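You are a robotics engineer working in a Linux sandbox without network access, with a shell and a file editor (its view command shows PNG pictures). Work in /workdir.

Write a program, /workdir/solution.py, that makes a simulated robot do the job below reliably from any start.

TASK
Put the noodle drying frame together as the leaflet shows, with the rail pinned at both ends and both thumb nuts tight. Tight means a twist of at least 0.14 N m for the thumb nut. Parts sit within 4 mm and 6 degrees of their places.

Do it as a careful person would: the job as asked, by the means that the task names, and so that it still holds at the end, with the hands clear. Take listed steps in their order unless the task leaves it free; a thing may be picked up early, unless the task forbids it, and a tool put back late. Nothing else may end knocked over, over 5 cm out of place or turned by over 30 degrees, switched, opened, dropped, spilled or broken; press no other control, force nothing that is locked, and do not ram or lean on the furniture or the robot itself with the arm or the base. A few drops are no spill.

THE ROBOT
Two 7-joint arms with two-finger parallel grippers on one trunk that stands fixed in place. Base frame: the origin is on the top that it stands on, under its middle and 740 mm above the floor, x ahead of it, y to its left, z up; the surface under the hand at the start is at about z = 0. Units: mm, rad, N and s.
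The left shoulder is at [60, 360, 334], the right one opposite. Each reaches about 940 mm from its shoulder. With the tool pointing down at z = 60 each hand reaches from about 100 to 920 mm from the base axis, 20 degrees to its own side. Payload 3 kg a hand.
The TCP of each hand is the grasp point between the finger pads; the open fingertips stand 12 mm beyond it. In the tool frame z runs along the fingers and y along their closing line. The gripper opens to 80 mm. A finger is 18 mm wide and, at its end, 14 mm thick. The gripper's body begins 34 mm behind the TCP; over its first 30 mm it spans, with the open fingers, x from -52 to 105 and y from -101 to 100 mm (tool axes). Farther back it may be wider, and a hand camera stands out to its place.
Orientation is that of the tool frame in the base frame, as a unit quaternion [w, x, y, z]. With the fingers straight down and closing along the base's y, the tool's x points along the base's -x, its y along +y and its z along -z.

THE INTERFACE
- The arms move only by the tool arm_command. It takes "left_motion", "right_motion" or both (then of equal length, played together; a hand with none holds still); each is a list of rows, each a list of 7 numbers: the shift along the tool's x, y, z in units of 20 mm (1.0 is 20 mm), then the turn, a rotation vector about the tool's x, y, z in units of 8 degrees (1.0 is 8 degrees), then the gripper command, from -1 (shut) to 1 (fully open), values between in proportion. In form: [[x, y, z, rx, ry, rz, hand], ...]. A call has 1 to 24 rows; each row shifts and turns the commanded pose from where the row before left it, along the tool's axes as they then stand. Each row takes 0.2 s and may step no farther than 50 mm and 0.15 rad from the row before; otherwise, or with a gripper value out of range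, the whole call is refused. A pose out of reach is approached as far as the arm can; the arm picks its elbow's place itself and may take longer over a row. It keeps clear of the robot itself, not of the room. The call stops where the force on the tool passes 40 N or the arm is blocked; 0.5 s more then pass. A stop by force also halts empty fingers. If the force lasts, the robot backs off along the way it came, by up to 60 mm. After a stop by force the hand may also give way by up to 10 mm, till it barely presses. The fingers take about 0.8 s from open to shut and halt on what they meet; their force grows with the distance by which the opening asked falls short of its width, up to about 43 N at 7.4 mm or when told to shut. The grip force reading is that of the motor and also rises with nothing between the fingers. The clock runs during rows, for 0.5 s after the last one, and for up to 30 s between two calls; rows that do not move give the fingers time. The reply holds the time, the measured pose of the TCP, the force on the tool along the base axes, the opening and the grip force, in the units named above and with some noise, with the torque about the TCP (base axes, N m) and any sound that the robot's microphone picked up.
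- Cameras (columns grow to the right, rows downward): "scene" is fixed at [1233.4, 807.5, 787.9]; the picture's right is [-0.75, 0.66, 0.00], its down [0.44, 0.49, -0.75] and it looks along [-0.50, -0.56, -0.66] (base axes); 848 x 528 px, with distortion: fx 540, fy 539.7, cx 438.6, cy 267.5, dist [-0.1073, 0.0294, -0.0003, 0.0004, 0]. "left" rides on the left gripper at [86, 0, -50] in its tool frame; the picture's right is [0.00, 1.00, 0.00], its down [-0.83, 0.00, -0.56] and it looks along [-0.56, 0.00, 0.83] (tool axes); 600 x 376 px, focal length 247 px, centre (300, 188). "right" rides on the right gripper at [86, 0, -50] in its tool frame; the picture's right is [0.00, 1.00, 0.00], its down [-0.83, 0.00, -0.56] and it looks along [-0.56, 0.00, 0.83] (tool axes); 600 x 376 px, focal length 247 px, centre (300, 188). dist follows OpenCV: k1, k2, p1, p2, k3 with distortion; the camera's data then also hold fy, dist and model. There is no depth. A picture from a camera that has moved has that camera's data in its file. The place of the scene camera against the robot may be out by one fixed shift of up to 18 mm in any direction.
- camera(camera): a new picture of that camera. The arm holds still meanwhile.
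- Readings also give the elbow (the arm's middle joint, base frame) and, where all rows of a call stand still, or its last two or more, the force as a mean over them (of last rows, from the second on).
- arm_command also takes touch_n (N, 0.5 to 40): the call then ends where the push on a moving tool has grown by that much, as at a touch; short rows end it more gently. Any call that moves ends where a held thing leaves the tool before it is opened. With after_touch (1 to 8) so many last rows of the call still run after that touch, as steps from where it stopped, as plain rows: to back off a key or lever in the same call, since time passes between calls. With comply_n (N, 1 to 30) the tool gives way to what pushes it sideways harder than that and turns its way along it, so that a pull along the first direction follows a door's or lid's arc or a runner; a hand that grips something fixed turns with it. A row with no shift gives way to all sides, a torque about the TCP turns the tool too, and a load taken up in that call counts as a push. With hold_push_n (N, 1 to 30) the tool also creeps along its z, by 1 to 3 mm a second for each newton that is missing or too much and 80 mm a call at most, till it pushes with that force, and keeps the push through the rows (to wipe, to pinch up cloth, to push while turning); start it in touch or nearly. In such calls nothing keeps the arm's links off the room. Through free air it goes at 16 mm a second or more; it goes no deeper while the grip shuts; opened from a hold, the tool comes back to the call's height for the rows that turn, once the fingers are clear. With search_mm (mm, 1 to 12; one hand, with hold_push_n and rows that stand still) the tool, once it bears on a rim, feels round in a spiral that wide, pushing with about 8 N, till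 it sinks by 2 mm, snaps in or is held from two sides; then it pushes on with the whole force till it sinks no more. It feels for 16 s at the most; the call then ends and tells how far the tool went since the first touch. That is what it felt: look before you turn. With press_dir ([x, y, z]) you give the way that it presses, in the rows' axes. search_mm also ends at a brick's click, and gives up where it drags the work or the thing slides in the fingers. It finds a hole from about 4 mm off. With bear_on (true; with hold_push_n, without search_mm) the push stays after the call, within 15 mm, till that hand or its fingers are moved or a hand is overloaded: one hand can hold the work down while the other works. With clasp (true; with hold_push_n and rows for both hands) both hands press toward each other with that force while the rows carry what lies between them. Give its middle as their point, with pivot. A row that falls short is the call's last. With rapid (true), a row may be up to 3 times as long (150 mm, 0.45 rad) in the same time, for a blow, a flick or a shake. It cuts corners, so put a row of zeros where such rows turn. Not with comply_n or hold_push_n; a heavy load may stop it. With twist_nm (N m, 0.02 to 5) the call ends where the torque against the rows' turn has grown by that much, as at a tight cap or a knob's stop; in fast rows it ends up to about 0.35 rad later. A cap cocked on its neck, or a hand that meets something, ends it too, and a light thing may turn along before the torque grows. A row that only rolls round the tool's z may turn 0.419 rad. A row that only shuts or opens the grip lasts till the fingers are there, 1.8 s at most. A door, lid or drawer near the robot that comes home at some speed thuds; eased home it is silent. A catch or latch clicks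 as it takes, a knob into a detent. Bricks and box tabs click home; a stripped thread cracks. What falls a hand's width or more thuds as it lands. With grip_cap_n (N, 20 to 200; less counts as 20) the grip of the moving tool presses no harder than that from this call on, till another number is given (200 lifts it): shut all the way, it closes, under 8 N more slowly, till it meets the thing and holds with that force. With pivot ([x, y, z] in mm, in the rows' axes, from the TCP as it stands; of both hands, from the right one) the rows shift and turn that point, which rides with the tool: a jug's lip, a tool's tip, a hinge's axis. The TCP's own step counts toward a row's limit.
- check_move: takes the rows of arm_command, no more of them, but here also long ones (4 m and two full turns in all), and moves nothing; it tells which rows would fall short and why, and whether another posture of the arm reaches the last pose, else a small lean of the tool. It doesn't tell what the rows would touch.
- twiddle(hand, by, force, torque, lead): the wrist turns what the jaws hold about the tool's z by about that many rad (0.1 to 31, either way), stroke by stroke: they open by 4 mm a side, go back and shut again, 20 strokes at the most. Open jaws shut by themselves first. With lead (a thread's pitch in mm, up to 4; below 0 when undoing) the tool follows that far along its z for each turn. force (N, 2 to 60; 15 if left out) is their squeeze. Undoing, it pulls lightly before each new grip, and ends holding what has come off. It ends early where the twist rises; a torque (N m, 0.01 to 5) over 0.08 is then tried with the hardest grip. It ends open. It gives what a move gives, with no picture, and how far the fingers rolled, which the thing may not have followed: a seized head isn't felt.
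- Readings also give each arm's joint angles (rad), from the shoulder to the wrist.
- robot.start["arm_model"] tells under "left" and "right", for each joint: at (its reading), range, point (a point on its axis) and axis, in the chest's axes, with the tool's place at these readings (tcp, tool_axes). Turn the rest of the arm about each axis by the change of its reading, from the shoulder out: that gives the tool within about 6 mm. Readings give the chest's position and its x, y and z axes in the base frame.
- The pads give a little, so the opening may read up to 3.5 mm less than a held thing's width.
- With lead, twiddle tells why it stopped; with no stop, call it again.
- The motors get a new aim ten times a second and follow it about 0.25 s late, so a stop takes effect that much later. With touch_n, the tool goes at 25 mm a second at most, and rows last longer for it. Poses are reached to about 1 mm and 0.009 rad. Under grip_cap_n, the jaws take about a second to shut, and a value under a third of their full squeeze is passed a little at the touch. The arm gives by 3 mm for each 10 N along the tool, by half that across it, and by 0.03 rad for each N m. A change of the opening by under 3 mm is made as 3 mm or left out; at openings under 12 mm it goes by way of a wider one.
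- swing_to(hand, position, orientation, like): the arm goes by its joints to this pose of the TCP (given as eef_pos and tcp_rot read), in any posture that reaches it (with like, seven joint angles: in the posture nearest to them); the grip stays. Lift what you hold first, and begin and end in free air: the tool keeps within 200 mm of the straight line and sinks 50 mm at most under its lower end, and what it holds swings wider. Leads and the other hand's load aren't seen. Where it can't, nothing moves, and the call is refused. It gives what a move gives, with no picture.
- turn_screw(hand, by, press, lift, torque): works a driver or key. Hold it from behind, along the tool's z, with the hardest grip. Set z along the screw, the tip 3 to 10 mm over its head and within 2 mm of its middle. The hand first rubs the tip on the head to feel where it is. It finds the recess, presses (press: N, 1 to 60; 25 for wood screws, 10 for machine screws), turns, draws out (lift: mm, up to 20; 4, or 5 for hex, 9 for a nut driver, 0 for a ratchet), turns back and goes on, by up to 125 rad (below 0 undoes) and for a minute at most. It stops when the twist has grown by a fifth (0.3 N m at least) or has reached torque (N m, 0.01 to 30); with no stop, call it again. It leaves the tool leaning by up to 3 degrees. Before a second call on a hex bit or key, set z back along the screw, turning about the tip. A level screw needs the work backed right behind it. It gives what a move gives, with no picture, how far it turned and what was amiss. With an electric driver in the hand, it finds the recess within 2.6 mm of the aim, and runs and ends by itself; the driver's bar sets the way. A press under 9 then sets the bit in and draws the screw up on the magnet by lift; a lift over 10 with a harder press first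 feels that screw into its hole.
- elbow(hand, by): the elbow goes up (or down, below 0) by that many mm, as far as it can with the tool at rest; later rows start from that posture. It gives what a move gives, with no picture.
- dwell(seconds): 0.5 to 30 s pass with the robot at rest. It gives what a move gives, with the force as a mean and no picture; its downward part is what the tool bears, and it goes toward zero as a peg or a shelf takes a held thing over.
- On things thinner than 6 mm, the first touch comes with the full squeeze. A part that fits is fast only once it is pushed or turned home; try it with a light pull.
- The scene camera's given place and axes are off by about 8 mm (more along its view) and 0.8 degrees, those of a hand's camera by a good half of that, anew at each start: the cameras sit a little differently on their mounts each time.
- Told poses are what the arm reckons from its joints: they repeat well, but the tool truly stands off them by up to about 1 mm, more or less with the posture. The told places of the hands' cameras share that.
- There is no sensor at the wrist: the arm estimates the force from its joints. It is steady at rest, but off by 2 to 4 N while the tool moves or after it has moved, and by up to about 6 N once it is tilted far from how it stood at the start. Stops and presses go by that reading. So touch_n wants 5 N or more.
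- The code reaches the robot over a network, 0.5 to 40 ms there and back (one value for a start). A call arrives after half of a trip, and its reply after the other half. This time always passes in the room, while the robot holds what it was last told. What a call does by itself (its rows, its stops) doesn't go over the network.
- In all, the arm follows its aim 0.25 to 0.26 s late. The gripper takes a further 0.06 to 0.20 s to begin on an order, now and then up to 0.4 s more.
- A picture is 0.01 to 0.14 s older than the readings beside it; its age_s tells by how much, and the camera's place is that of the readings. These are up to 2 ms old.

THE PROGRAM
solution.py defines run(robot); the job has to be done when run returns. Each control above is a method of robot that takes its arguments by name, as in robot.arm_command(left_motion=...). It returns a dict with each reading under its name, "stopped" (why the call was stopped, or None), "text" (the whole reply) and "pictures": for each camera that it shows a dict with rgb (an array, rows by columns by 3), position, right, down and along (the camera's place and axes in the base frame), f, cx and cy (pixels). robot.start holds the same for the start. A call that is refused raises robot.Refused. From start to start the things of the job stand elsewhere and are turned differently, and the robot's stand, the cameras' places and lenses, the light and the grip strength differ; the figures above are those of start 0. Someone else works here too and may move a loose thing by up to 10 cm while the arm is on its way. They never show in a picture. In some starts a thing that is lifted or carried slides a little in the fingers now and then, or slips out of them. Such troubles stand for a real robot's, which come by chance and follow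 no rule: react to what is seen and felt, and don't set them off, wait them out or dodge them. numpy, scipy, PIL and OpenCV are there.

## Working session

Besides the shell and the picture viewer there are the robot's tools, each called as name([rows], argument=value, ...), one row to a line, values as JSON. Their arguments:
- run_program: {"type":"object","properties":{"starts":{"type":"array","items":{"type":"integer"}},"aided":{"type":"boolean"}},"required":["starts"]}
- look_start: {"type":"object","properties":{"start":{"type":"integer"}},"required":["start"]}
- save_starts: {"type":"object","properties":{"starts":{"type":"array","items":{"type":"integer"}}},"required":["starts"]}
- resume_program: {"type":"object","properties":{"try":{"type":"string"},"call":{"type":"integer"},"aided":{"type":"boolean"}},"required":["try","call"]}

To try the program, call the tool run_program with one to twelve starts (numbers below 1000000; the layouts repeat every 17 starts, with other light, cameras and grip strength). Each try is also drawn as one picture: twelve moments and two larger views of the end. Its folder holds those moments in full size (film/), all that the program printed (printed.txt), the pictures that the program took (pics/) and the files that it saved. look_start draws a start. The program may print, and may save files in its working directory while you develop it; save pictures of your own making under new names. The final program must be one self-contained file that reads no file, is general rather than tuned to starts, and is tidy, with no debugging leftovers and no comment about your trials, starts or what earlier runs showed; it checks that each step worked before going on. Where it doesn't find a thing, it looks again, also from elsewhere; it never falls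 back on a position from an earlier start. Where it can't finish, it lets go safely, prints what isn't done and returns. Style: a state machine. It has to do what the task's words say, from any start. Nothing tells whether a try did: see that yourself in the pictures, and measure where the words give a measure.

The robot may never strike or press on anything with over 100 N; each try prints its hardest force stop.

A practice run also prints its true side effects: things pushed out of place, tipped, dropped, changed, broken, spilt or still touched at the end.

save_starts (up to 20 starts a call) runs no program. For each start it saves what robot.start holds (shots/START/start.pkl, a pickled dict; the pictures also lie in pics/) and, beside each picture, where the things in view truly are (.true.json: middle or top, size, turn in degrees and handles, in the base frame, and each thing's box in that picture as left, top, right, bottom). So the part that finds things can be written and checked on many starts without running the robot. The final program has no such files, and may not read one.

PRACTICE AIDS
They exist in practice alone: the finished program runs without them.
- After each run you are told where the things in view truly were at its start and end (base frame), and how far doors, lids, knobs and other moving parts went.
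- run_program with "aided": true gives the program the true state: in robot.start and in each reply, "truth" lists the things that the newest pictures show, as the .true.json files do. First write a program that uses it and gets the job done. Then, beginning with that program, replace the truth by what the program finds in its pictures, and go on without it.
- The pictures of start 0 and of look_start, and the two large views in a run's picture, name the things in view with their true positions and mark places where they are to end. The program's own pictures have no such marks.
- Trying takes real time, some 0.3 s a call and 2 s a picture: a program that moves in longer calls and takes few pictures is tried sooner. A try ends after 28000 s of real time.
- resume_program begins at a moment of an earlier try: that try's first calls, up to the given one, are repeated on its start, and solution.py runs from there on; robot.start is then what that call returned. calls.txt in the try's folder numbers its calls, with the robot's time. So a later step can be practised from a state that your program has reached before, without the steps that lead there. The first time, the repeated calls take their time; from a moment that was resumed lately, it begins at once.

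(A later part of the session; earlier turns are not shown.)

```bash
cd /workdir; cat src/h_picking.py src/j_job.py
```

```text
# ----------------------------------------------------------------------------
# Choosing a grip and picking a part up
# ----------------------------------------------------------------------------

def handling(**values):
    return SimpleNamespace(**values)


def any_way_round(step):
    return [turn(Z, angle) for angle in range(0, 360, step)]


def grips(stations, tilts, rise=0.0):
    return [(station, tilt, rise) for station in stations for tilt in tilts]


END_FOR_END = any_way_round(180)
ROUND = {"pin": 18.0, "nut": 24.8, "rod": 12.0}     # widths
PIN_HEAD = [(8.5, -60, 0), (9.5, -52, 0), (8.5, -67, 0)]
TILTS = (0, -20, 20, -40)
SHOVES = (75.0, 40.0)                               # how far a part that is hemmed in is pushed

# centre and axis: where and along what the part is gripped; bite: how far the fingertips reach
# below the centre; slack: opening over its width; grips: how far from the centre, with what tilt
# and how much higher, the best first; moving: grips that are good enough to move it elsewhere;
# seated: grips for a part that is in the frame; rests: the ways in which it may be put down.
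# A rail or an arm that lies on the wrong face is stood on end, to be taken by its other faces,
# and a nut that lies upside down is tipped on to its rim.
HANDLING = {
    "upright": handling(centre=(0, 0, 55), axis=Z, bite=6, slack=(14, 8, 4), symmetry=END_FOR_END,
                        grips=grips([0], (20, 15, 10, 0)),
                        moving=grips((0, 40, -40, 90), TILTS) + grips((0, 40, -40), (0, -20), 3.5), seated=[],
                        rests=RESTS["upright"]),
    "rail": handling(centre=(0, 0, 0), axis=X, bite=7.5, slack=(14, 8, 4),
                     symmetry=END_FOR_END + [turn(X, 180), turn(Y, 180)],
                     grips=grips([12 - RAIL_END], (25, 20, 15)) + grips([7], (-65, -72), RAIL_END - 18),
                     moving=grips((0, 60, 120), TILTS) + grips((0, 60, 120), (0, -20), 8) + [(-120, 20, 0)],
                     seated=[(-RAIL_END - 5, 25, 0), (RAIL_END + 5, -45, 0), (-25, 0, 0), (RAIL_END + 5, -78, 0)],
                     rests=[RESTS["rail"][0], shift(0, 0, RAIL_END) @ turn(Y, 90), RESTS["rail"][1]]),
    "arm": handling(centre=(0, 0, 11), axis=Y, bite=8, slack=(14, 8, 4), symmetry=END_FOR_END,
                    grips=grips([0], (0, -12, 12, -24, 24)) + [(4, -75, 0), (-4, 75, 0), (4, -66, 0)],
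                    moving=grips((47, 77, -77), TILTS) + grips((47, 77), [0], 8), seated=grips([0], (0, -12, 12), 2),
                    rests=[pose(), shift(0, 0, 108) @ turn(X, 90) @ shift(0, 0, -11), *RESTS["arm"][1:]]),
    "pin": handling(centre=(0, 0, 10), axis=Z, bite=6, slack=(14, 8, 4), symmetry=any_way_round(5),
                    grips=PIN_HEAD + [(-5, 20, 0), (-5, 10, 0), (-10, 20, 0), (-13, 25, 0)],
                    moving=PIN_HEAD + grips((0, -5), TILTS), seated=PIN_HEAD, rests=RESTS["pin"]),
    "nut": handling(centre=(0, 0, 8), axis=Z, bite=4, slack=(14, 8, 4), symmetry=any_way_round(15),
                    grips=grips([0], (0, -15, 25)) + [(3, -30, 0)],
                    moving=grips([0], (0, -15, -25)) + [(0, 25, -1.5), (3, -35, 0), (4, -45, 0), (3, -50, -1),
                                                        (3, -40, 2), (3, -45, 4), (3, -40, 5)],
                    seated=[(0, 0, 0)],
                    rests=RESTS["nut"][:2] + [shift(0, 0, 14) @ turn(Y, 105) @ shift(0, 0, -8), RESTS["nut"][2]]),
    "rod": handling(centre=(0, 0, 0), axis=X, bite=4.5, slack=(12, 5), symmetry=END_FOR_END,
                    grips=grips((0, 30, 60), (0, -15, 15, -30)), moving=grips((0, 70, 130, -130), TILTS),
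                    seated=grips((0, 40), (0, -15)), rests=RESTS["rod"][1:2]),
}


def fingertip_depth(tilt):
    """How far the lowest corner of the fingers stands under the TCP."""
    return 12 * np.cos(np.radians(tilt)) + 9 * abs(np.sin(np.radians(tilt)))


def held_round(part, local):
    """Whether the fingers are on the round side of a part whose pose is given in the tool's axes."""
    return part.kind in ROUND and abs(local[1, :3] @ HANDLING[part.kind].axis) < 0.7


def width_of(part, local):
    if held_round(part, local):
        return ROUND[part.kind]
    return float(np.ptp(corners(part.shape.hull.moved(local))[..., 1]))


def between_pads(part, local):
    """A held part's pose once the pads have squared and centred it."""
    if held_round(part, local):
        axis = local[:3, :3] @ HANDLING[part.kind].axis
        square = aligned(axis, axis * (1, 0, 1))
    else:
        across = local[:3, np.abs(local[1, :3]).argmax()]
        square = aligned(across, Y * np.sign(across[1]))
    local = square @ local
    return shift(0, -carry(local, part.shape.middle())[1], 0) @ local


def grip_groups(part, choices):
    """Groups of equivalent tool poses on a resting part, each with its cost.
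    A pin or a nut that lies on its side can also be taken by its ends."""
    h, T = HANDLING[part.kind], part.world()
    centre, middle, axis = carry(T, h.centre), carry(T, part.shape.middle()), T[:3, :3] @ h.axis

    def tool(point, yaw, tilt, rise=0.0):
        return shift(*point[:2], max(point[2] - h.bite + rise, 2.5) + fingertip_depth(tilt)) @ tool_turn(yaw, tilt)

    if abs(axis[2]) < 0.7:
        groups = [(way, [heading(way)]) for way in (axis, -axis)]
        for tilt, yaw, off in itertools.product((*TILTS, -60), heading(axis) + np.array(both(90)), (0, *both(7))):
            if part.kind == "nut" or (part.kind == "pin" and not off):
                yield 3.0 + abs(off) / 4, [tool(middle + off * turn(Z, yaw)[:3, 0], yaw, tilt)]
    else:
        yaws = heading(T[:3, np.abs(T[2, :3]).argmin()]) + np.arange(0, 360, 10)
        groups = [(None, yaws)] if part.kind in ROUND else [(None, [yaw]) for yaw in yaws[::9]]
    for (k, (station, tilt, rise)), (way, yaws) in itertools.product(enumerate(choices), groups):
        yield 0.3 * min(k, 8), [tool(centre + station * (turn(Z, yaw)[:3, 0] if way is None else way), yaw, tilt, rise)
                                for yaw in yaws]


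def best_route(arm, routes, opening, obstacles, near=None, tries=14):
    """Of the routes of the tool, the one that the arm follows best: cost, index, first posture."""
    routes = np.array(routes)
    bulk = arm.hand_bulk(opening).moved(routes)
    gaps = bulk.gaps(obstacles, 8)
    costs = np.where(gaps.min((1, 2)) > 0.8, (8 - gaps[..., :len(arm.palm)].min((1, 2))) / 8, np.inf)
    usable = np.flatnonzero(np.isfinite(costs))
    if not len(usable):
        return np.inf, None, None
    strain, joints = arm.postures(routes[usable], obstacles, near, tries)
    best = np.argmin(strain + costs[usable])
    return strain[best] + costs[usable[best]], usable[best], joints[best, 0]


def tool_routes(part, grip, paths):
    """The tool's routes that take a part so gripped along one of the paths, any way round."""
    routes = [[T @ S @ grip for T in path] for path in paths for S in HANDLING[part.kind].symmetry]
    return [route + [route[-1] @ shift(0, 0, -RETREAT)] for route in routes]


def covered(place, part):
    """Whether another part lies on a loose one."""
    others = Boxes.joined([p.shape.solid.moved(p.local) for p in place.loose() if p is not part and p.kind != "block"])
    lifted = np.array([shift(0, 0, rise) @ part.local for rise in (10, 20, 30)])
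    return part.parent is None and part.shape.solid.moved(lifted).gaps(others).min() < -3


def pick_options(place, part, choices, narrowly=False):
    """Yields the ways in which a hand can take a resting part, if need be with little room to spare."""
    obstacles = place.obstacles(ignoring=[part])
    own = part.shape.hull.moved(part.world())
    for cost, tools in [] if covered(place, part) else grip_groups(part, choices):
        local = inverse(tools[0]) @ part.world()
        width, span = width_of(part, between_pads(part, local)), width_of(part, local)
        pad = Boxes.spanning((both(9), (width / 2 - 7, width / 2 + 7), (-6, 12)))
        routes = [[shift(0, 0, rise) @ tool for rise in (HOVER + 10, 25, 12, 0)] for tool in tools]
        for hand in place.hands.values():
            arm = hand.slim_arm if narrowly else hand.arm
            if hand.arm.palm.moved(tools[0]).gaps(own).min() < 0.5 or pad.moved(tools[0]).gaps(own).min() > -3:
                continue
            for k, slack in enumerate(HANDLING[part.kind].slack):
                strain, best, joints = best_route(arm, routes, span + slack, obstacles, hand.joints)
                if np.isfinite(strain):
                    yield SimpleNamespace(cost=cost + strain + k, hand=hand, part=part, width=width, joints=joints,
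                                          opening=span + slack, grip=inverse(part.world()) @ tools[best], rest=None)
                    break


def can_be_gripped(place, part):
    return any(pick_options(place, part, HANDLING[part.kind].moving))


def best_option(place, options, paths):
    """Of the ways to take a part, the best from which the hand can go on along one of the paths."""
    best = None
    for option in sorted(options, key=lambda o: o.cost):
        if best is None or option.cost < best.cost:
            routes = tool_routes(option.part, inverse(between_pads(option.part, inverse(option.grip))), paths)
            obstacles = place.obstacles([option.part])
            cost = option.cost + best_route(option.hand.arm, routes, option.width + 5, obstacles)[0]
            if np.isfinite(cost) and (best is None or cost < best.cost):
                best = SimpleNamespace(**{**vars(option), "cost": cost})
    return best


def plan_pick(place, part, paths):
    return best_option(place, pick_options(place, part, HANDLING[part.kind].grips), paths)


IN_HAND = (0.5, 0.3, 0.5, 0.25, 0.3, 0.25)      # leeway of a held part, in the tool's axes
SLID = (3, 0.4, 3, 0.4, 4, 0.4)                 # the same once it has slid


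@contextlib.contextmanager
def kept_lengthwise(part):
    """Keeps a rod from being slid along by fits to close views, which show its ends badly."""
    before = part.local
    yield
    if part.kind == "rod":
        part.local = part.local @ shift((inverse(part.local) @ before)[0, 3], 0, 0)


def approach(place, plan):
    """Takes the open hand to over a part, as planned."""
    hand = plan.hand
    place.park(place.other(hand))
    hand.open()
    place.travel(hand, plan.joints, shift(0, 0, HOVER + 10) @ plan.part.world() @ plan.grip)


def rule_out(place, plan):
    """Keeps the same grip on a loose part from being tried again."""
    if plan.part.parent is None:
        place.felt = Boxes.joined([place.felt, fingers(plan.opening).grown(-3).moved(plan.part.local @ plan.grip)])


def descend(place, plan):
    """Lowers the fingers round the part."""
    hand, tool = plan.hand, plan.part.world() @ plan.grip
    hand.opening = plan.opening
    hand.glide(shift(0, 0, HOVER) @ tool, rest=3)
    if hand.glide(shift(0, 0, 18) @ tool, tool, step=5, rest=1, touch_n=15):
        hand.glide(shift(0, 0, HOVER) @ tool, step=12)
        rule_out(place, plan)
        raise Trouble(f"the hand met something over the {plan.part.kind}")


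def take_hold(place, plan):
    hand = plan.hand
    descend(place, plan)
    hand.set_fingers(0)
    if abs(hand.gap - plan.width + 1.5) > 3.5:
        if hand.gap > 3:
            rule_out(place, plan)
        hand.set_fingers(plan.opening)
        raise Trouble(f"the fingers missed the {plan.part.kind}")
    hand.held_width = plan.width


def pick_up(place, plan):
    """Takes a part as planned, after a close look at it, and lifts it."""
    hand, part = plan.hand, plan.part
    approach(place, plan)
    views = [place.picture(hand.name), place.picture("scene")]
    if lies_otherwise(views, part, place.parts):
        raise Trouble(f"the {part.kind} does not lie as it was thought to")
    with kept_lengthwise(part):
        search(views[:1], part, place.parts, (4, 4, 0, 0, 0, 0))
        fit(views[:1], [part], {part: (1.5, 1.5, 0.7, 0.1, 0.1, 2)}, place.parts)
    if place.check_loose(views, part.local[:3, 3]):
        raise Trouble("something has been moved")
    take_hold(place, plan)
    place.felt = Boxes()
    part.attach(hand.name, between_pads(part, inverse(hand.pose) @ part.local))
    hand.load = part
    hand.glide(shift(0, 0, 10) @ hand.aim, shift(0, 0, HOVER + 10) @ hand.aim, step=15)


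def onlookers(views, hand):
    """The leeway of the places that views are taken from, other than from this hand."""
    return {view.tools.get(view.mount.parent, view.mount): (1, 1, 1, *[0.15 if view.mount.parent else 0.08] * 3)
            for view in views if not (hand and view.mount is hand.mount)}


def check_grip(place, hand, views):
    """Finds how the held part sits in the fingers, also where it has slid; tells whether it could.
    A nut that is seen along its axis shows too little for that."""
    part = hand.load
    if part.kind == "nut" and angle_between(hand.mount.local[:3, 3] - part.local[:3, 3], part.local[:3, 2]) < 17:
        return False
    first = fit(views, [part], {part: IN_HAND, **onlookers(views, hand)}, place.parts)
    if first.share(part) < 0.85:
        slid = Part(part.kind, part.anchor, hand.name)
        others = [p for p in place.parts if p is not part]
        with kept_lengthwise(slid):
            search(views, slid, others, (14, 0, 14, 0, 20, 0))
        second = fit(views, [slid], {slid: SLID, **onlookers(views, hand)}, others)
        if second.amount(slid) > 1.15 * first.amount(part) + 2:
            print('SLID',six(part.local),six(slid.local),first.share(part),second.share(slid),file=LOG)
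            part.attach(hand.name, slid.local)
            return not second.under(0.45, slid)
    print('  grip',part.kind,round(first.share(part),2),round(first.amount(part)),file=LOG)
    return not first.under(0.45, part)


def let_go(hand, slack):
    """Opens the fingers a little and draws the hand back."""
    hand.load = None
    hand.set_fingers(hand.held_width + slack)
    hand.glide(hand.aim @ shift(0, 0, -15), hand.aim @ shift(0, 0, -RETREAT), step=12)


def bring(place, hand, paths):
    """Carries the held part to the start of the best path; tells which one that is and
    relabels the part so that it follows the path as it stands."""
    part = hand.load
    symmetry = HANDLING[part.kind].symmetry
    routes, obstacles = tool_routes(part, inverse(part.local), paths), place.obstacles_for(hand)
    for give in (0, 1.5):
        cost, best, joints = best_route(hand.arm, routes, hand.gap + 5, obstacles.grown(-give), hand.joints, 40)
        if np.isfinite(cost):
            part.attach(hand.name, part.local @ inverse(symmetry[best % len(symmetry)]))
            place.travel(hand, joints, routes[best][0])
            return best // len(symmetry)
    raise NoRoom(f"the {part.kind} cannot be brought to its place as it is held")


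def set_down_path(rest):
    return [shift(0, 0, rise) @ rest for rise in (HOVER, 20, 1.5)]


def spare_rests(place, part, rest):
    """Poses in which a part would rest that way on bare table, with room round it
    and away from the table's edges, the handiest first."""
    turns = []
    for T in (turn(Z, yaw) @ rest for yaw in range(0, 360, 45)):
        if all(apart(T @ S, other)[1] > 10 for S in HANDLING[part.kind].symmetry for other in turns):
            turns.append(T)
    clear = 4 * cv2.distanceTransform(place.bare_table.astype(np.uint8), cv2.DIST_L2, 3)
    rests = np.array([shift(spot) @ T for spot in ground(REACH, 4)[::9, ::9][clear[::9, ::9] > 20] for T in turns])
    points = np.vstack([corners(part.shape.hull).reshape(-1, 3), part.shape.inner_points()[:60]])
    outlines = points @ rests[:, :2, :3].transpose(0, 2, 1) + rests[:, None, :2, 3]
    bare = sample(clear, (outlines - np.array(REACH)[:, 0]) / 4).min(1)
    inside = np.minimum(outlines - place.table_top[:, 0], place.table_top[:, 1] - outlines).min((1, 2))
    others = [p.shape.hull.moved(p.local) for p in place.parts if p is not part and p.parent is None]
    room = part.shape.hull.moved(rests).gaps(Boxes.joined(others + [place.site()]), 100).min(1)
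    stretch = np.min([np.linalg.norm(rests[:, :2, 3] - h.arm.points[0, :2], axis=1) for h in place.hands.values()], 0)
    distance = np.linalg.norm(rests[:, :2, 3] - part.world(place.tools())[:2, 3], axis=1)
    costs = distance / 4 + 2 * np.maximum(np.abs(stretch - 570) - 110, 0) - 2 * room - 3 * np.minimum(inside, 170)
    cramped, chosen = (room < 35) | (bare < 30) | (inside < 60), []
    for k in np.lexsort((costs, cramped)):
        if (room[k] > 15 and bare[k] > 20 and inside[k] > 30 and len(chosen) < 60
                and all(length(rests[k] - T) > 80 or length((rests[k] - T)[:3, :3]) > 0.1 for T in chosen)):
            chosen.append(rests[k])
    return chosen


def relays(place, part):
    """Yields, for each way in which a part may rest, the plans that put it down so on a spare spot."""
    choices = HANDLING[part.kind].moving
    options = list(pick_options(place, part, choices)) or list(pick_options(place, part, choices, narrowly=True))

    def plans(rests):
        misses = 0
        for rest in rests:
            plan = best_option(place, options, [set_down_path(rest)])
            if plan:
                plan.rest = rest
                yield plan
            misses = 0 if plan else misses + 1
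            if misses > 30:
                return

    for way in HANDLING[part.kind].rests if options else []:
        yield plans(spare_rests(place, part, way))


def plan_relay(place, part, paths, future=None, limit=np.inf):
    """A way to move a part to a spot from which it can be taken along one of the paths
    for less than the limit, once things stand as they do in the future workplace."""
    future = copy.copy(future or place)
    others = [p for p in future.parts if p is not part]
    for plans in relays(place, part):
        good = []
        for plan in plans:
            future.parts = others + [Part(part.kind, plan.rest)]
            onward = plan_pick(future, future.parts[-1], paths)
            if onward and onward.cost < limit:
                plan.cost += onward.cost
                good.append(plan)
                if len(good) == 4:
                    break
        if good:
            return min(good, key=lambda plan: plan.cost)
    return None


def plan_move(place, parts):
    """A way to move one of the parts that have not been moved yet to a spot with room round it."""
    return next((plan for part in parts if part not in place.moved
                 for plans in relays(place, part) for plan in plans), None)


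def shoves(place, part):
    """Yields the ways in which shut fingers can push a loose part some way over what it lies on."""
    hull, middle = part.shape.hull.moved(part.local), carry(part.local, part.shape.middle())
    floor = max(corners(hull)[..., 2].min(), 0)
    others = Boxes.joined([p.shape.hull.moved(p.world()) for p in place.parts if p is not part])
    small = part.kind in ("pin", "nut")
    yaws = heading(part.local[:3, np.abs(part.local[2, :3]).argmin()]) + np.arange(0, 360, 30 if small else 90)
    for yaw, distance in itertools.product(yaws, SHOVES):
        way = turn(Z, yaw)[:3, 0]
        strokes = np.array([shift(s * way) for s in np.linspace(0, distance, 6)])
        gaps, end = hull.moved(strokes).gaps(others, 3).min(1), (middle + distance * way)[:2]
        if gaps.min() < gaps[0] - 3 or min(*(end - place.table_top[:, 0]), *(place.table_top[:, 1] - end)) < 80:
            continue
        rear, routes = middle + ((corners(hull) - middle) @ way).min() * way, []
        for tilt, aside in itertools.product((*TILTS, -55), range(0, 360, 90)):
            spot = rear - (24 if aside % 180 else 15) * way
            tool = shift(*spot[:2], floor + 2.5 + fingertip_depth(tilt)) @ tool_turn(yaw + aside, tilt)
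            route = np.array([shift(0, 0, HOVER + 25) @ tool, shift(0, 0, 25) @ tool, *(strokes @ tool)])
            if Boxes.joined([fingers(0), palm("left")]).moved(route[:3]).gaps(hull).min() > 2:
                routes.append(route)
        for hand in place.hands.values() if routes else ():
            cost, best, joints = best_route(hand.arm, routes, 0, place.obstacles([part]), hand.joints)
            if np.isfinite(cost):
                yield SimpleNamespace(cost=cost - distance / 50, hand=hand, part=part, joints=joints, grip=None,
                                      route=routes[best], rest=strokes[-1] @ part.local)


def plan_shove(place, parts, close):
    """A way to push one of the parts that no fingers fit round, or one that is close to it, till they do."""
    future, stuck = copy.copy(place), [part for part in parts if not can_be_gripped(place, part)]
    for part in (part for part in stuck + close if stuck and part.kind != "rod"):
        for plan in sorted(shoves(place, part), key=lambda plan: plan.cost):
            pushed = Part(part.kind, plan.rest)
            future.parts = [pushed if p is part else p for p in place.parts]
            if any(can_be_gripped(future, pushed if p is part else p) for p in stuck):
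                return plan
    return None


def shove(place, plan):
    """Pushes a part as planned; it then has to be found again."""
    hand = plan.hand
    place.park(place.other(hand))
    hand.open()
    place.travel(hand, plan.joints, plan.route[0])
    if place.check_loose([place.picture(hand.name), place.picture("scene")], plan.part.local[:3, 3]):
        raise Trouble("something has been moved")
    hand.set_fingers(0)
    hand.glide(*plan.route[1:], step=5, touch_n=15, rest=1)
    back = shift(-8 * unit((plan.rest - plan.part.local)[:3, 3])) @ hand.aim
    hand.glide(back, shift(0, 0, HOVER + 25) @ back, step=12)
    hand.open()
    plan.part.local = plan.rest
    place.forget(plan.part)


def set_down(place, hand, rests):
    """Puts the held part down on the table in one of the poses, and sees whether it stays there."""
    part = hand.load
    rest = rests[bring(place, hand, [set_down_path(T) for T in rests])]
    seen = check_grip(place, hand, [place.picture(hand.name)])
    tool = rest @ inverse(part.local)
    stopped = hand.glide(shift(0, 0, 12) @ tool, shift(0, 0, -1) @ tool, step=4, touch_n=7, rest=1)
    if seen and stopped and hand.pose[2, 3] > tool[2, 3] + 5:
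        hand.glide(shift(0, 0, HOVER) @ tool, step=12)
        place.bare_table &= np.linalg.norm(ground(REACH, 4) - rest[:3, 3] * (1, 1, 0), axis=2) > 40
        raise Trouble(f"something is in the way where the {part.kind} was to be put down")
    part.attach(None, rest)
    place.moved.append(part)
    let_go(hand, 12)
    hand.open()
    place.check_loose([place.picture(hand.name), place.picture("scene")], rest[:3, 3])


def put_aside(place, hand):
    """Puts the held part down wherever there is room for it."""
    place.park(place.other(hand))
    for way in HANDLING[hand.load.kind].rests:
        rests = spare_rests(place, hand.load, way)
        for first in range(0, len(rests), 5):
            with contextlib.suppress(NoRoom):
                return set_down(place, hand, rests[first:first + 5])
    raise Trouble(f"there is no room to put the {hand.load.kind} down")
# ----------------------------------------------------------------------------
# The job as a state machine: each state does one step and returns the next state
# ----------------------------------------------------------------------------

class Job:
    PATIENCE = 8        # troubles in a row after which the job is given up
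    STEPS = 400         # and states in all

    def __init__(self, robot):
        self.robot, self.place = robot, Workplace(robot)
        self.slots, self.slot, self.plan = [], None, None
        self.troubles, self.inspected = 0, False

    def run(self, state):
        for _ in range(self.STEPS):
            try:
                print('STATE',state.__name__,file=LOG)
                state = state()
            except (Trouble, self.robot.Refused) as trouble:
                print(f"Trouble: {trouble}.")
                print('TROUBLE',trouble,file=LOG)
                self.troubles += 1
                state = self.recover if self.troubles <= self.PATIENCE else None
            if not state:
                break
        self.finish()

    def holder(self):
        return next((hand for hand in self.place.hands.values() if hand.load), None)

    def survey(self):
        self.place.survey(self.troubles)
        self.slots, self.troubles = frame_slots(self.place.plank), 0
        return self.choose

    def choose(self):
        """Decides what is to be done next."""
        place, empty = self.place, [slot for slot in self.slots if not slot.part]
        if self.holder():
            return self.join if self.slot in empty and self.troubles < 2 else self.put_aside
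        if place.last_seen is not None or any(place.missing(slot.kind) for slot in empty):
            place.seek()
        self.slot = next((slot for slot in self.slots if slot.part and not slot.settled), None)
        if self.slot:
            return self.settle
        if not empty:
            return None if self.inspected else self.inspect
        self.plan = empty == self.slots and len(place.moved) < 10 and plan_fetching(place)
        if not self.plan:
            self.plan, self.slot = plan_step(place, [slot for slot in empty if slot.kind == empty[0].kind])
        print('PLAN',self.plan.part.kind,self.plan.hand.name,round(self.plan.cost,2),self.plan.part.local[:3,3],self.plan.grip is not None and six(self.plan.grip),self.plan.rest is not None and self.plan.rest[:3,3],'cpu',round(_time.process_time(),1),file=LOG)
        return self.push if self.plan.grip is None else self.pick

    def push(self):
        shove(self.place, self.plan)
        return self.choose

    def pick(self):
        pick_up(self.place, self.plan)
        return self.join if self.slot else self.relay

    def relay(self):
        set_down(self.place, self.holder(), [self.plan.rest])
        return self.choose

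    def put_aside(self):
        if self.holder():
            put_aside(self.place, self.holder())
        return self.choose

    def join(self):
        place, hand, slot = self.place, self.holder(), self.slot
        self.inspected = False
        place.park(place.other(hand))
        check_grip(place, hand, [place.picture(hand.name)])
        if slot.kind == "rail":
            thread_rail(place, hand, slot)
        else:
            lower_into(place, hand, slot)
            leave_in(place, hand, slot, hand.load, ENTRIES[slot.kind].end)
        self.troubles = 0
        return self.choose

    def settle(self):
        """Tightens a nut, which leaves the arm under it askew, or sets another part right."""
        self.inspected = False
        if self.slot.kind == "nut":
            tighten(self.place, self.slot)
            next(slot for slot in self.slots if slot.kind == "arm" and slot.host is self.slot.host).settled = False
        else:
            self.slot.settled = True
            self.slot.corrections += 1
            set_right(self.place, self.slot)
        self.troubles = 0
        return self.choose

    def check_hands(self):
        """Gives up what has slipped out of the fingers, and opens them where they are shut on something else."""
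        self.place.read(self.robot.dwell(seconds=1))
        for hand in self.place.hands.values():
            if hand.load and hand.gap < 3:
                self.place.forget(hand.load)
                hand.load = None
            elif hand.load:
                hand.held_width = min(hand.held_width, hand.gap + 3)
            elif hand.opening == 0 and hand.gap > 3:
                hand.set_fingers(hand.gap + 8)

    def recover(self):
        """Frees the hands after a trouble; then all is looked at afresh."""
        self.check_hands()
        if not self.slots:
            return self.survey
        self.place.unseen = Boxes()
        for hand in self.place.hands.values():
            if not hand.load and not hand.parked:
                self.place.back_off(hand)
        return self.inspect

    def inspect(self):
        """Looks the frame over and marks what has to be set right."""
        inspect_frame(self.place, self.slots)
        for slot in self.slots:
            allowed = ROD_ASTRAY if slot.kind == "rod" and slot.corrections < 2 else ASTRAY
            if slot.part and length(slot.error()) > allowed and HANDLING[slot.kind].seated and slot.corrections < 4:
                print('ASTRAY',slot.kind,slot.error(),file=LOG)
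                slot.settled = False
        self.inspected = True
        return self.choose

    def finish(self):
        """Puts down what is still held, clears the hands away and tells how far the job is done."""
        parking = [functools.partial(self.place.park, hand) for hand in self.place.hands.values()]
        for step in [self.check_hands, self.put_aside, *parking, self.put_aside, *parking]:
            try:
                step()
            except (Trouble, self.robot.Refused) as trouble:
                print(f"Trouble: {trouble}.")
        undone = [slot.kind for slot in self.slots if not (slot.part and slot.settled and length(slot.error()) < 4)]
        if undone or not self.slots:
            print("Not done:", ", ".join(undone) or "all of it")
        else:
            print("The frame is together." if self.inspected else "Not done: the last check of the frame")


def run(robot):
    job = Job(robot)
    job.run(job.survey)
```

```bash
cd /workdir; cat src/i_joining.py
```

```text
# ----------------------------------------------------------------------------
# Putting parts into the frame
# ----------------------------------------------------------------------------

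# Leeway of the plank on the table and of each part in its place; only views of the whole frame move a rod along
PLAY = {
    "plank": (1.5, 1.5, 0.7, 0.05, 0.05, 0.4),
    "upright": (0.4, 0.4, 0.4, 1, 1, 1),
    "rail": (1.5, 0.8, 0.5, 1, 0.3, 0.3),
    "pin": (0.5, 0.5, 0.5, 1, 1, 0.1),
    "arm": (0.4, 0.4, 0.4, 1, 1, 1.2),
    "nut": (0.3, 0.3, 1, 0.5, 0.5, 0.1),
    "rod": (0.01, 1.5, 1, 0.1, 0.4, 0.5),
}

# How far the parts that have more leeway than a fit takes up may have shifted between two looks
SLACK = {"plank": (24, 24, 0, 0, 0, 6), "upright": (0, 0, 0, 1.5, 2, 0), "rail": (5, 0, 0, 0, 0, 0),
         "arm": (0, 0, 0, 0, 0, 6)}

# Heights over the seat at which the part is looked at (hover), starts to go in (depth) and
# stops (end); peek: how far it is held aside at first to show its place; corner: the corner
# that goes in first, leaning by lean degrees, dip deep and aside by lead, before it is slid
# home and set straight
ENTRIES = {
    "upright": handling(hover=41, depth=TENON, end=0, peek=5, corner=(8, 15, -TENON), lean=11, dip=1.7, lead=-1.3),
    "arm": handling(hover=50, depth=20, end=0, peek=45, corner=(8.5, 10.5, 0), lean=11, dip=1.8, lead=1.3),
    "pin": handling(hover=42, depth=30, end=0, peek=20, corner=None),
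    "nut": handling(hover=27, depth=15, end=6, peek=0, corner=None),
    "rod": handling(hover=34, depth=10, end=0, peek=0, corner=None),
}
PIN_IN_HAND = (0.7, 0.3, 0.7, 0.25, 1.5, 0.25)                  # both pivot easily between the pads
RAIL_IN_HAND = (0.7, 0.2, 0.7, 0.1, 1.5, 0.1)
NUDGES = ((0, 0), (0, 0), (0, -1), (0, 1), (1, 0), (-1, 0))     # aims of one try after another
ARM_PLAY = 2.8           # how far an arm turns on its tenon, either way
PITCH = 1.0              # of the studs' thread
TIGHT = 0.22             # N m, the twist that the nuts are tightened with
ASTRAY = 2.4             # how far from its place a part is set right
ROD_ASTRAY = 1.9         # the same for a rod, which is measured less well
AWKWARD = 3.5            # cost of a plan that is worth avoiding
OUT_OF_REACH = 30.0      # and what it counts to have no plan at all
RAIL_SHORT = 22.0        # how far short of its place the rail's first stroke ends


class Slot:
    """A place in the frame: on which other place's part it sits, and where."""

    def __init__(self, kind, host, offset):
        self.kind, self.host, self.offset, self.part = kind, host, offset, None
        self.settled = False        # the part needs no more sliding or turning
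        self.corrections = 0

    def seat(self):
        return self.host.part.world() @ self.offset

    def goal(self):
        """Where the part is to be taken: a pin takes the rail along to the middle,
        and an arm that is on its upright turns that square."""
        if self.kind == "arm" and self.part:
            return self.host.seat() @ self.offset
        return self.seat() @ shift(-self.host.error()[0] if self.kind == "pin" else 0, 0, 0)

    def fill(self, part, offset=pose()):
        self.part = part
        part.attach(self.host.part, self.offset @ offset)

    def error(self):
        """How far the part stands from its place; a rod's height, which pictures overstate, counts by half."""
        return (inverse(self.offset) @ self.part.local)[:3, 3] * (1, 1, 0.5 if self.kind == "rod" else 1)


def frame_slots(plank):
    """The places in the leaflet's order."""
    base = SimpleNamespace(part=plank)
    uprights = [Slot("upright", base, shift(side * POST_X, 0, PLANK_TOP)) for side in both(1)]
    rail = Slot("rail", base, shift(0, 0, PLANK_TOP + WINDOW))
    height = PLANK_TOP + SHOULDER + NOTCH_FLOOR + ROD_RADIUS
    return (uprights + [rail] + [Slot("pin", rail, shift(side * PIN_X, 0, 8)) for side in both(1)]
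            + [Slot("arm", host, shift(0, 0, SHOULDER)) for host in uprights]
            + [Slot("nut", host, shift(0, 0, SHOULDER + ARM_TOP)) for host in uprights]
            + [Slot("rod", base, shift(0, y, height)) for y in NOTCHES])


def with_riders(place, part):
    return [part] + [other for other in place.parts if other.rides_on(part)]


def measure_frame(place, views, hand=None, wider=None):
    """Fits the frame as far as it is built, and what the hand holds, to the views."""
    plank, frame = place.plank, with_riders(place, place.plank)
    for part in frame:
        if part.kind in ("rail", "rod"):
            part.anchor = part.anchor @ shift((inverse(part.anchor) @ part.local)[0, 3], 0, 0)
    free = {part: PLAY[part.kind] for part in frame}
    if hand and hand.load:
        free[hand.load] = IN_HAND
    free.update(wider or {})
    parts = list(free)
    free.update(onlookers(views, hand))
    plank.local = levelled(plank.local)

    def poses():
        return {node: (node.local, node.anchor) for node in free}

    def restore(saved):
        for node in free:
            node.local, node.anchor = saved[node]

    before = poses()
    result = fit(views, parts, free, place.parts)
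    for part in (part for part in frame if part.kind in SLACK):
        group, fitted, enough = with_riders(place, part), poses(), 0.95 if part.kind == "rail" else 0.82
        if result.under(enough, part) or result.under(enough, *group):
            search(views, part, place.parts, SLACK[part.kind])
            if np.allclose(part.local, fitted[part][0]):
                continue
            if part.kind == "rail":
                part.anchor = part.local
            second = fit(views, parts, free, place.parts)
            if second.amount(*parts) > result.amount(*parts) + 1 + 0.04 * result.expected(*group):
                print('SHIFTED',part.kind,six(fitted[part][0]),six(part.local),round(result.amount(*parts)),round(second.amount(*parts)),file=LOG)
                result = second
            else:
                restore(fitted)
    if result.under(0.5, *frame):
        print('LOST FRAME',shares(result),file=LOG)
        restore(before)
        raise Trouble("the frame is not where it was")
    return result


def entry_paths(kind):
    """The ways in, as poses of the part relative to its seat: from where it is looked
    at, over the rim, and on till it sits."""
    e, paths = ENTRIES[kind], []
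    for sx, sy in itertools.product(both(1), both(1)) if e.corner else ((1, 1), (-1, 1)):
        start = [shift(-sx * e.peek, 0, e.hover), shift(0, 0, e.hover)]
        if not e.corner:
            paths.append(start + [shift(0, 0, e.depth + rise) for rise in (3, -4, -7)] + [shift(0, 0, e.end)])
            continue

        def leaning(share, aside, height):
            lean = pose(spin(np.radians(e.lean * share) * np.array([-sy, sx, 0])))
            return shift(sx * aside, sy * aside, e.depth + height) @ about(np.multiply(e.corner, (sx, sy, 1)), lean)

        home = -np.sign(e.lead)
        paths.append(start + [leaning(1, e.lead, 4), leaning(1, e.lead, -e.dip), leaning(1, home * 1.3, -e.dip),
                              leaning(0.5, home * 1.3, -e.dip - 1), leaning(0, home * 1.2, -e.dip - 3),
                              leaning(0, home, -e.dip - 7), shift(sx * home * 0.7, sy * home * 0.7, 0)])
    return paths


def paths_to(slot):
    if slot.kind == "rail":
        stroke = np.linspace(-RAIL_END - POST_X - 45, -RAIL_SHORT, 8)
        return [[slot.seat() @ S @ shift(x, 0, 0) for x in stroke] for S in END_FOR_END]
    return [[slot.goal() @ T for T in path] for path in entry_paths(slot.kind)]


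def foresee(place, kind):
    """The workplace as it will be when a kind of part is due, and that kind's slots."""
    future, slots = copy.copy(place), frame_slots(place.plank)
    earlier = list(itertools.takewhile(lambda slot: slot.kind != kind, slots))
    for slot in earlier:
        slot.fill(Part(slot.kind, pose()))
    future.parts = [p for p in place.parts if all(p.kind != s.kind for s in earlier)] + [s.part for s in earlier]
    return future, [slot for slot in slots if slot.kind == kind]


def pairings(place, slots):
    """Shares loose parts out among slots: (part, slot, plan), without a plan where it is out of reach."""
    parts = place.loose(slots[0].kind)
    plans = [[plan_pick(place, part, paths_to(slot)) for slot in slots] for part in parts]
    costs = np.reshape([[plan.cost if plan else OUT_OF_REACH for plan in row] for row in plans], (-1, len(slots)))
    return [(parts[i], slots[j], plans[i][j]) for i, j in zip(*linear_sum_assignment(costs))]


def plan_clearing(place, parts):
    """A way to move aside another part that lies close to these, else to push them apart."""
    wanted = Boxes.joined([part.shape.hull.moved(part.local) for part in parts])
    gaps = {part: part.shape.hull.moved(part.local).gaps(wanted, 60).min()
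            for part in place.loose() if part not in parts and part.kind != "block"}
    close = sorted((part for part in gaps if gaps[part] < 60), key=gaps.get)
    return plan_move(place, close) or plan_shove(place, parts, close)


def plan_fetching(place):
    """A way to move out, before the frame is in the way, a part that would be hard to reach."""
    for kind in ("nut", "pin", "arm", "rail"):
        future, slots = foresee(place, kind)
        for part, slot, direct in pairings(future, slots):
            cost = direct.cost if direct else np.inf
            hemmed_in = kind == "nut" and part.shape.hull.moved(part.local).gaps(place.site(), 130).min() < 130
            if part in place.moved or (cost < AWKWARD and not hemmed_in):
                continue
            print('FETCH',kind,cost,hemmed_in,file=LOG)
            plan = plan_relay(place, part, paths_to(slot), future, max(cost - 1, AWKWARD - 1))
            if not plan and not direct and not can_be_gripped(future, part):
                plan = plan_move(place, [part]) or plan_clearing(place, [part])
            if plan:
                return plan
    return None


def plan_filling(place, slots):
    """The best way to fill one of the slots. Of two parts, the first is to leave a way for the second."""
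    future, parts, ways = copy.copy(place), place.loose(slots[0].kind), []
    for part, slot in itertools.product(parts, slots):
        plan = plan_pick(place, part, paths_to(slot))
        if plan and len(parts) == len(slots) == 2:
            placed = Part(part.kind, pose())
            placed.attach(slot.host.part, slot.offset)
            future.parts = [placed if p is part else p for p in place.parts]
            second = pairings(future, [other for other in slots if other is not slot])[0][2]
            plan.cost += second.cost if second else OUT_OF_REACH
        ways += [(plan, slot)] if plan else []
    return min(ways, key=lambda way: way[0].cost, default=None)


def plan_step(place, slots):
    """The way to fill one of the slots, else to make that possible."""
    kind = slots[0].kind
    plan = plan_move(place, place.fallen_on_plank())
    if plan:
        return plan, None
    for first in range(0, len(slots), 2):
        way = plan_filling(place, slots[first:first + 2])
        if way:
            return way
    for slot, part in itertools.product(slots[:2], place.loose(kind)):
        plan = plan_relay(place, part, paths_to(slot))
        if plan:
            return plan, None
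    plan = plan_move(place, place.loose(kind)) or plan_clearing(place, place.loose(kind))
    if not plan:
        place.felt = Boxes()
        raise Trouble(f"no {kind} can be taken to its place")
    return plan, None


def lower_into(place, hand, slot):
    """Brings the held part to its slot and sets it in from above. The other hand watches
    a pin, whose head hides its tip from the hand's own camera, and any second try."""
    part, entry = hand.load, ENTRIES[slot.kind]
    path = entry_paths(slot.kind)[bring(place, hand, paths_to(slot))]
    planned, foot = part.local, part.shape.edges[:, 2].min()

    def tools(poses, aside=pose()):
        return [slot.goal() @ T @ aside @ inverse(part.local) for T in poses]

    def height():
        return (inverse(slot.seat()) @ hand.pose @ part.local)[2, 3]

    for attempt, nudge in enumerate(NUDGES):
        if (attempt or slot.kind == "pin") and place.other(hand).parked:
            spots = np.array([carry(slot.goal() @ T, foot * Z) for T in (path[0], path[2])])
            place.watch(hand, spots, tools(path) + [tools(path)[-1] @ shift(0, 0, -RETREAT)], hand.pose[:3, 1])
        views = place.close_views()
        if not check_grip(place, hand, views) or apart(planned, part.local)[1] > 12:
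            raise Trouble(f"the {part.kind} does not sit in the fingers as it should")
        result = measure_frame(place, views, hand, {part: PIN_IN_HAND} if slot.kind == "pin" else None)
        if result.under(0.4, *with_riders(place, slot.host.part)):
            raise Trouble(f"the place of the {part.kind} is not where it should be")
        off_centre = (inverse(slot.goal()) @ slot.seat())[0, 3]
        aside = shift(*nudge, 0) @ about(10 * Z, pose(spin(-off_centre / (SHANK + 10) * Y)))
        print('  aim inhand',six(part.local),'host',six(slot.host.part.local),file=LOG)
        if hand.glide(*tools(path[1:3], aside), step=10, rest=1):
            hand.glide(tools(path)[0], step=10)
            raise Trouble(f"the {part.kind} does not get to its place")
        print('  over',(inverse(slot.seat()) @ hand.pose @ part.local)[:3,3].round(1),hand.force,file=LOG)
        stopped = hand.glide(*tools(path[3:-2], aside), *tools(path[-2:-1]), step=1.6, touch_n=12)
        print('entered',slot.kind,bool(stopped),(inverse(slot.seat()) @ hand.pose @ part.local)[:3,3].round(1),hand.force,file=LOG)
        if not stopped and height() < path[-2][2, 3] + 1.5:
            hand.glide(shift(0, 0, -0.8) @ tools(path)[-1], step=4, touch_n=10)
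            print('home',(inverse(slot.seat()) @ hand.pose @ part.local)[:3,3].round(1),hand.force,file=LOG)
            if height() < entry.end + 2.5:
                return
        hand.glide(shift(0, 0, entry.hover - height()) @ hand.aim, tools(path)[0], step=8)
        hand.aim = hand.pose        # a stop under load leaves the commanded pose unknown
    raise Trouble(f"the {slot.kind} does not go in")


def leave_in(place, hand, slot, part, height=0.0):
    """Lets go of a part that is in its slot, so high over the seat, and checks that it sits there."""
    if slot.kind == "pin":
        slot.host.fill(slot.host.part)
    slot.fill(part, shift(0, 0, height))
    slot.settled = slot.kind != "nut"
    let_go(hand, 5 if slot.kind == "rod" else 10)
    hand.open()
    views = place.close_views() + [place.picture("scene")]
    result = measure_frame(place, views, hand, {part: np.add(PLAY[part.kind], (0, 0, 2, 0, 0, 0))})
    print('seated',part.kind,six(inverse(slot.offset)@part.local),'host',six(slot.host.part.local),file=LOG)
    if result.under(0.5, part) or length(slot.error() - height * Z) > 4.5:
        raise Trouble(f"the {part.kind} does not sit in its place")


def reach_for(place, slot):
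    """Takes a hand to over a part that is in the frame, from where it can take it to its goal."""
    part, plans = slot.part, []
    for plan in pick_options(place, part, HANDLING[slot.kind].seated):
        end = slot.goal() @ plan.grip
        route = [part.world() @ plan.grip, end, end @ shift(0, 0, -RETREAT)]
        plan.cost += best_route(plan.hand.arm, [route], plan.width + 5, place.obstacles([part]), plan.joints)[0]
        plans += [plan] if np.isfinite(plan.cost) else []
    if not plans:
        raise NoRoom(f"no hand can get at the {slot.kind} in the frame")
    plan = min(plans, key=lambda plan: plan.cost)
    approach(place, plan)
    if measure_frame(place, [place.picture(plan.hand.name), place.picture("scene")], plan.hand).under(0.5, part):
        raise Trouble(f"the {slot.kind} is not where it was")
    print('REACH',slot.kind,plan.hand.name,round(plan.cost,2),slot.error(),six(plan.grip),file=LOG)
    return plan


def set_right(place, slot):
    """Takes hold of a part that is in the frame and moves it to its place. A rod is lifted for that,
    or it would drag the arms round; an arm is turned through its play, which squares its upright."""
    plan, part = reach_for(place, slot), slot.part
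    print('  yaws before',[(t[0][-3:],t[1][1],t[2]['yaw']) for t in truths(place.robot,'plank','upright','arm','nut')],file=LOG)
    take_hold(place, plan)
    grip, way = inverse(part.world()) @ plan.hand.aim, []
    if slot.kind == "rod":
        way = [shift(0, 0, ENTRIES["rod"].depth) @ T for T in (part.world(), slot.goal())]
    elif slot.kind == "arm":
        way = [slot.goal() @ turn(Z, angle) for angle in (ARM_PLAY, ARM_PLAY, -ARM_PLAY, -ARM_PLAY)]
        slot.host.fill(slot.host.part)
    plan.hand.glide(*[T @ grip for T in way + [slot.goal()]], step=4, touch_n=20, rest=1)
    leave_in(place, plan.hand, slot, part)
    print('  yaws after',[(t[0][-3:],t[1][1],t[2]['yaw']) for t in truths(place.robot,'plank','upright','arm','nut')],file=LOG)


def tighten(place, slot):
    """Turns a nut that is on its stud down till the twist has risen to what is asked again and again:
    twice where the fingers stop at once, four times where they first slide on the nut."""
    plan, nut, stops = reach_for(place, slot), slot.part, 0
    hand = plan.hand
    descend(place, plan)
    for _ in range(12):
        reply = hand.call("twiddle", hand=hand.name, by=4 * np.pi, lead=PITCH, torque=TIGHT)
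        hand.aim, hand.opening = hand.pose, hand.gap
        if hand.gap < plan.width - 5:
            raise Trouble("the fingers have lost the nut")
        rolled = reply.get("fingers rolled", 0.0)
        slot.fill(nut, shift(0, 0, max(0, slot.error()[2] - PITCH * rolled / (2 * np.pi))))
        measure_frame(place, [place.picture("scene"), place.picture(hand.name)], hand)
        print('  screwed',rolled,slot.error(),[t[1] for t in truths(place.robot,'nut')],file=LOG)
        stops = stops + 1 if "twist" in (reply["stopped"] or "") else 0
        if stops >= (2 if rolled < 1 else 4) and slot.error()[2] < 3:
            slot.settled = True
            hand.glide(shift(0, 0, RETREAT) @ hand.aim, step=12)
            return
        upright = aligned(hand.aim[:3, 2], -Z) @ hand.aim
        hand.glide(pose(upright[:3, :3], (nut.world() @ plan.grip)[:3, 3]), step=3, rest=1)
    raise Trouble("the nut does not get tight")


def thread_rail(place, hand, slot):
    """Slides the held rail through both windows while the other hand watches."""
    part, watcher = hand.load, place.other(hand)
    way = END_FOR_END[bring(place, hand, paths_to(slot))]

    def watch_from_far_end():
        line = slot.seat() @ way
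        place.unseen = part.shape.hull.moved(line)
        place.aim_camera(watcher, line[:3, 3], [slanted(heading(-line[:3, 0]) + aside, slant)
                                                for aside in (-55, -35, 35, 55) for slant in (75, 60)], 300)
        place.unseen = Boxes()

    def view_across(face):
        """A picture of the tip from where the watcher sees across the rail and across its last line of sight."""
        line = slot.seat() @ way
        points = carry(line, [(face - 6, y, z) for y in both(10) for z in both(10)])
        sight = points.mean(0) - (watcher.pose @ watcher.mount.local)[:3, 3]
        place.watch(hand, points, [shift(x * line[:3, 0]) @ hand.aim for x in (-30, 0, 30)],
                    unit(np.cross(line[:3, 0], sight)), (15, 40, 65), 250)
        print('  across',(inverse(line)[:3,:3]@unit(sight)).round(2),(inverse(line)[:3,:3]@unit(points.mean(0)-(watcher.pose@watcher.mount.local)[:3,3])).round(2),file=LOG)
        return place.picture(watcher.name)

    def window(face):
        """Where the middle of a window stands across the rail's place."""
        middles = [carry(inverse(slot.seat() @ way) @ p.world(), WINDOW * Z)
                   for p in place.built() if p.kind == "upright"]
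        return min(middles, key=lambda middle: abs(middle[0] - face))[1:]

    def rail_at(tool, x=None):
        """The point of the rail's axis that is so far along its place, else its tip."""
        rail = inverse(slot.seat() @ way) @ tool @ part.local
        return carry(rail, (RAIL_END if x is None else x - rail[0, 3]) * X)

    def look(face=None):
        views = place.close_views() + [place.picture("scene")] + ([view_across(face)] if face else [])
        check_grip(place, hand, views)
        measure_frame(place, views, hand, {part: RAIL_IN_HAND})
        print('  look tip',rail_at(hand.pose),'lag',(rail_at(hand.pose)-rail_at(hand.aim))[1:],'w1',rail_at(hand.pose,-POST_X)[1:],'win',window(rail_at(hand.pose)[0]),'inhand',six(part.local),'plank',six(place.plank.local),file=LOG)

    def move_tip(*tip):
        """Once the rail is well through the first window, it is steered about that."""
        bearing = np.r_[-POST_X, np.clip(rail_at(hand.pose, -POST_X)[1:] / 2, -1, 1)]
        rail = shift(tip) @ aligned(X, tip - bearing if tip[0] > 0 else X) @ shift(-RAIL_END, 0, 0)
        return hand.glide(slot.seat() @ way @ rail @ inverse(part.local), step=8, rest=1)

    def slides_to(*tip):
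        """Moves the tip on; tells whether it got there, or took the frame along."""
        stopped = move_tip(*tip)
        look()
        return not stopped and rail_at(hand.pose)[0] > tip[0] - 4

    def lined_up(face, nudge, from_two_sides):
        """Brings the tip up to a window till it arrives in front of it; tells where it is to be aimed."""
        aim = window(face) + nudge
        for _ in range(4):
            move_tip(face - 20, *aim)
            move_tip(face - 6, *aim)
            look(face if from_two_sides else None)
            miss = rail_at(hand.pose)[1:] - window(face) - nudge
            aim = rail_at(hand.aim)[1:] - miss
            if length(miss) < 0.9:
                break
        return aim

    def passes(face, end):
        for attempt, nudge in enumerate(NUDGES):
            aim = lined_up(face, 1.5 * np.array(nudge), attempt > 0)
            if slides_to(face + 11, *aim) and slides_to(end, *aim):
                if attempt and face < 0:
                    watch_from_far_end()
                return True
        return False

    watch_from_far_end()
    try:
        look()
        if not (passes(-POST_X - 8, -100) and all(slides_to(x, 0, 0) or slides_to(x + 5, 0, 0) for x in (-50, 0, 50))
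                and passes(POST_X - 8, RAIL_END - RAIL_SHORT)):
            raise Trouble("the rail does not go through the windows")
    except Trouble:
        move_tip(-POST_X - 45, 0, 0)
        raise
    slot.fill(part, way @ shift(-RAIL_SHORT, 0, 0) @ way)
    slot.settled = False
    let_go(hand, 14)


# ----------------------------------------------------------------------------
# Checking the frame
# ----------------------------------------------------------------------------

def look_at_frame(place):
    """Pictures of the frame from over both of its ends and from the scene camera."""
    frame, views = place.plank.local, []
    for side in both(1):
        outward = side * frame[:3, 0]
        directions = [slanted(heading(-outward) + aside, slant) for aside in (-40, 0, 40) for slant in (25, 40)]
        for hand in sorted(place.hands.values(), key=lambda h: (h.parked, -h.side * outward[1])):
            with contextlib.suppress(NoRoom):
                place.park(place.other(hand))
                views.append(place.view_of(hand, carry(frame, (side * 40, 0, 170)), directions, 300))
                break
    return views + [place.picture("scene")]


def locate_frame(place, views):
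    """Finds the plank, with all that is on it, also where it has been moved."""
    plank, before, frame = place.plank, place.plank.local, with_riders(place, place.plank)

    def share():
        return fit(views, frame, {plank: FLAT}, place.parts).share(*frame)

    trials = [(share(), plank.local)]
    if trials[0][0] < 0.7:
        others = [part for part in place.parts if part not in frame]
        seen = [T for view in views for _, T in guesses(view, plank.shape, pose(), around(before, 150), others, 2)]
        for T in [before] + seen:
            plank.local = T if T[:3, 0] @ before[:3, 0] > 0 else T @ turn(Z, 180)
            search(views, plank, place.parts, (30, 30, 0, 0, 0, 5))
            trials.append((share(), plank.local))
        print('LOCATE',six(before),[(round(t[0],2),six(t[1])[[0,1,5]].tolist()) for t in trials],file=LOG)
    score, plank.local = max(trials, key=lambda trial: trial[0])
    if score < 0.5:
        plank.local = before
        raise Trouble("the plank is not in view")


def inspect_frame(place, slots):
    """Measures the frame afresh. Empties the slots that have lost their parts, and fills
    those in which a missing part turns out to be."""
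    height = max(corners(p.shape.hull.moved(p.world()))[..., 2].max() for p in with_riders(place, place.plank))
    room = Boxes.spanning((both(210), both(160), (0, height))).moved(place.plank.local)
    place.unseen = Boxes.joined([slab(50), room])
    views = look_at_frame(place)
    place.unseen = Boxes()
    locate_frame(place, views)
    for slot in slots:
        if slot.part and slot.kind in ("rod", "rail"):
            search(views, slot.part, place.parts, (45, 0, 0, 0, 0, 0))
    result = measure_frame(place, views, wider={p: (2, *PLAY["rod"][1:]) for p in place.built() if p.kind == "rod"})
    place.check_loose(views)
    print('  skew',[round(six(inverse(place.plank.local)@s.part.world())[5],2) for s in slots if s.part and s.kind in ('upright','arm')],file=LOG)
    for slot in reversed(slots):
        if slot.part and len(with_riders(place, slot.part)) == 1:
            colour, shown = colour_fit(views, slot.part, place.parts)
            print('  inspect',slot.kind,six(inverse(slot.offset)@slot.part.local),round(result.share(slot.part),2),round(result.amount(slot.part)),np.round([colour,shown],2),file=LOG)
            if shown > 0.3 and (colour < 0.25 or result.under(0.25 / colour, slot.part)):
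                place.forget(slot.part)
                slot.part = None
    for slot in slots:
        if not slot.part and slot.host.part and place.missing(slot.kind):
            part = Part(slot.kind, slot.offset, slot.host.part)
            along, up = 45 * (slot.kind in ("rod", "rail")), 7 * (slot.kind == "nut")
            search(views, part, place.parts, (along, 0, up, 0, 0, 0))
            if merit(views, part, place.parts, PLAY[slot.kind]) > 0.75:
                print('FOUND IN SLOT',slot.kind,file=LOG)
                slot.fill(part, inverse(slot.offset) @ part.local)
                slot.settled = slot.kind != "nut"
                place.parts.append(part)
```

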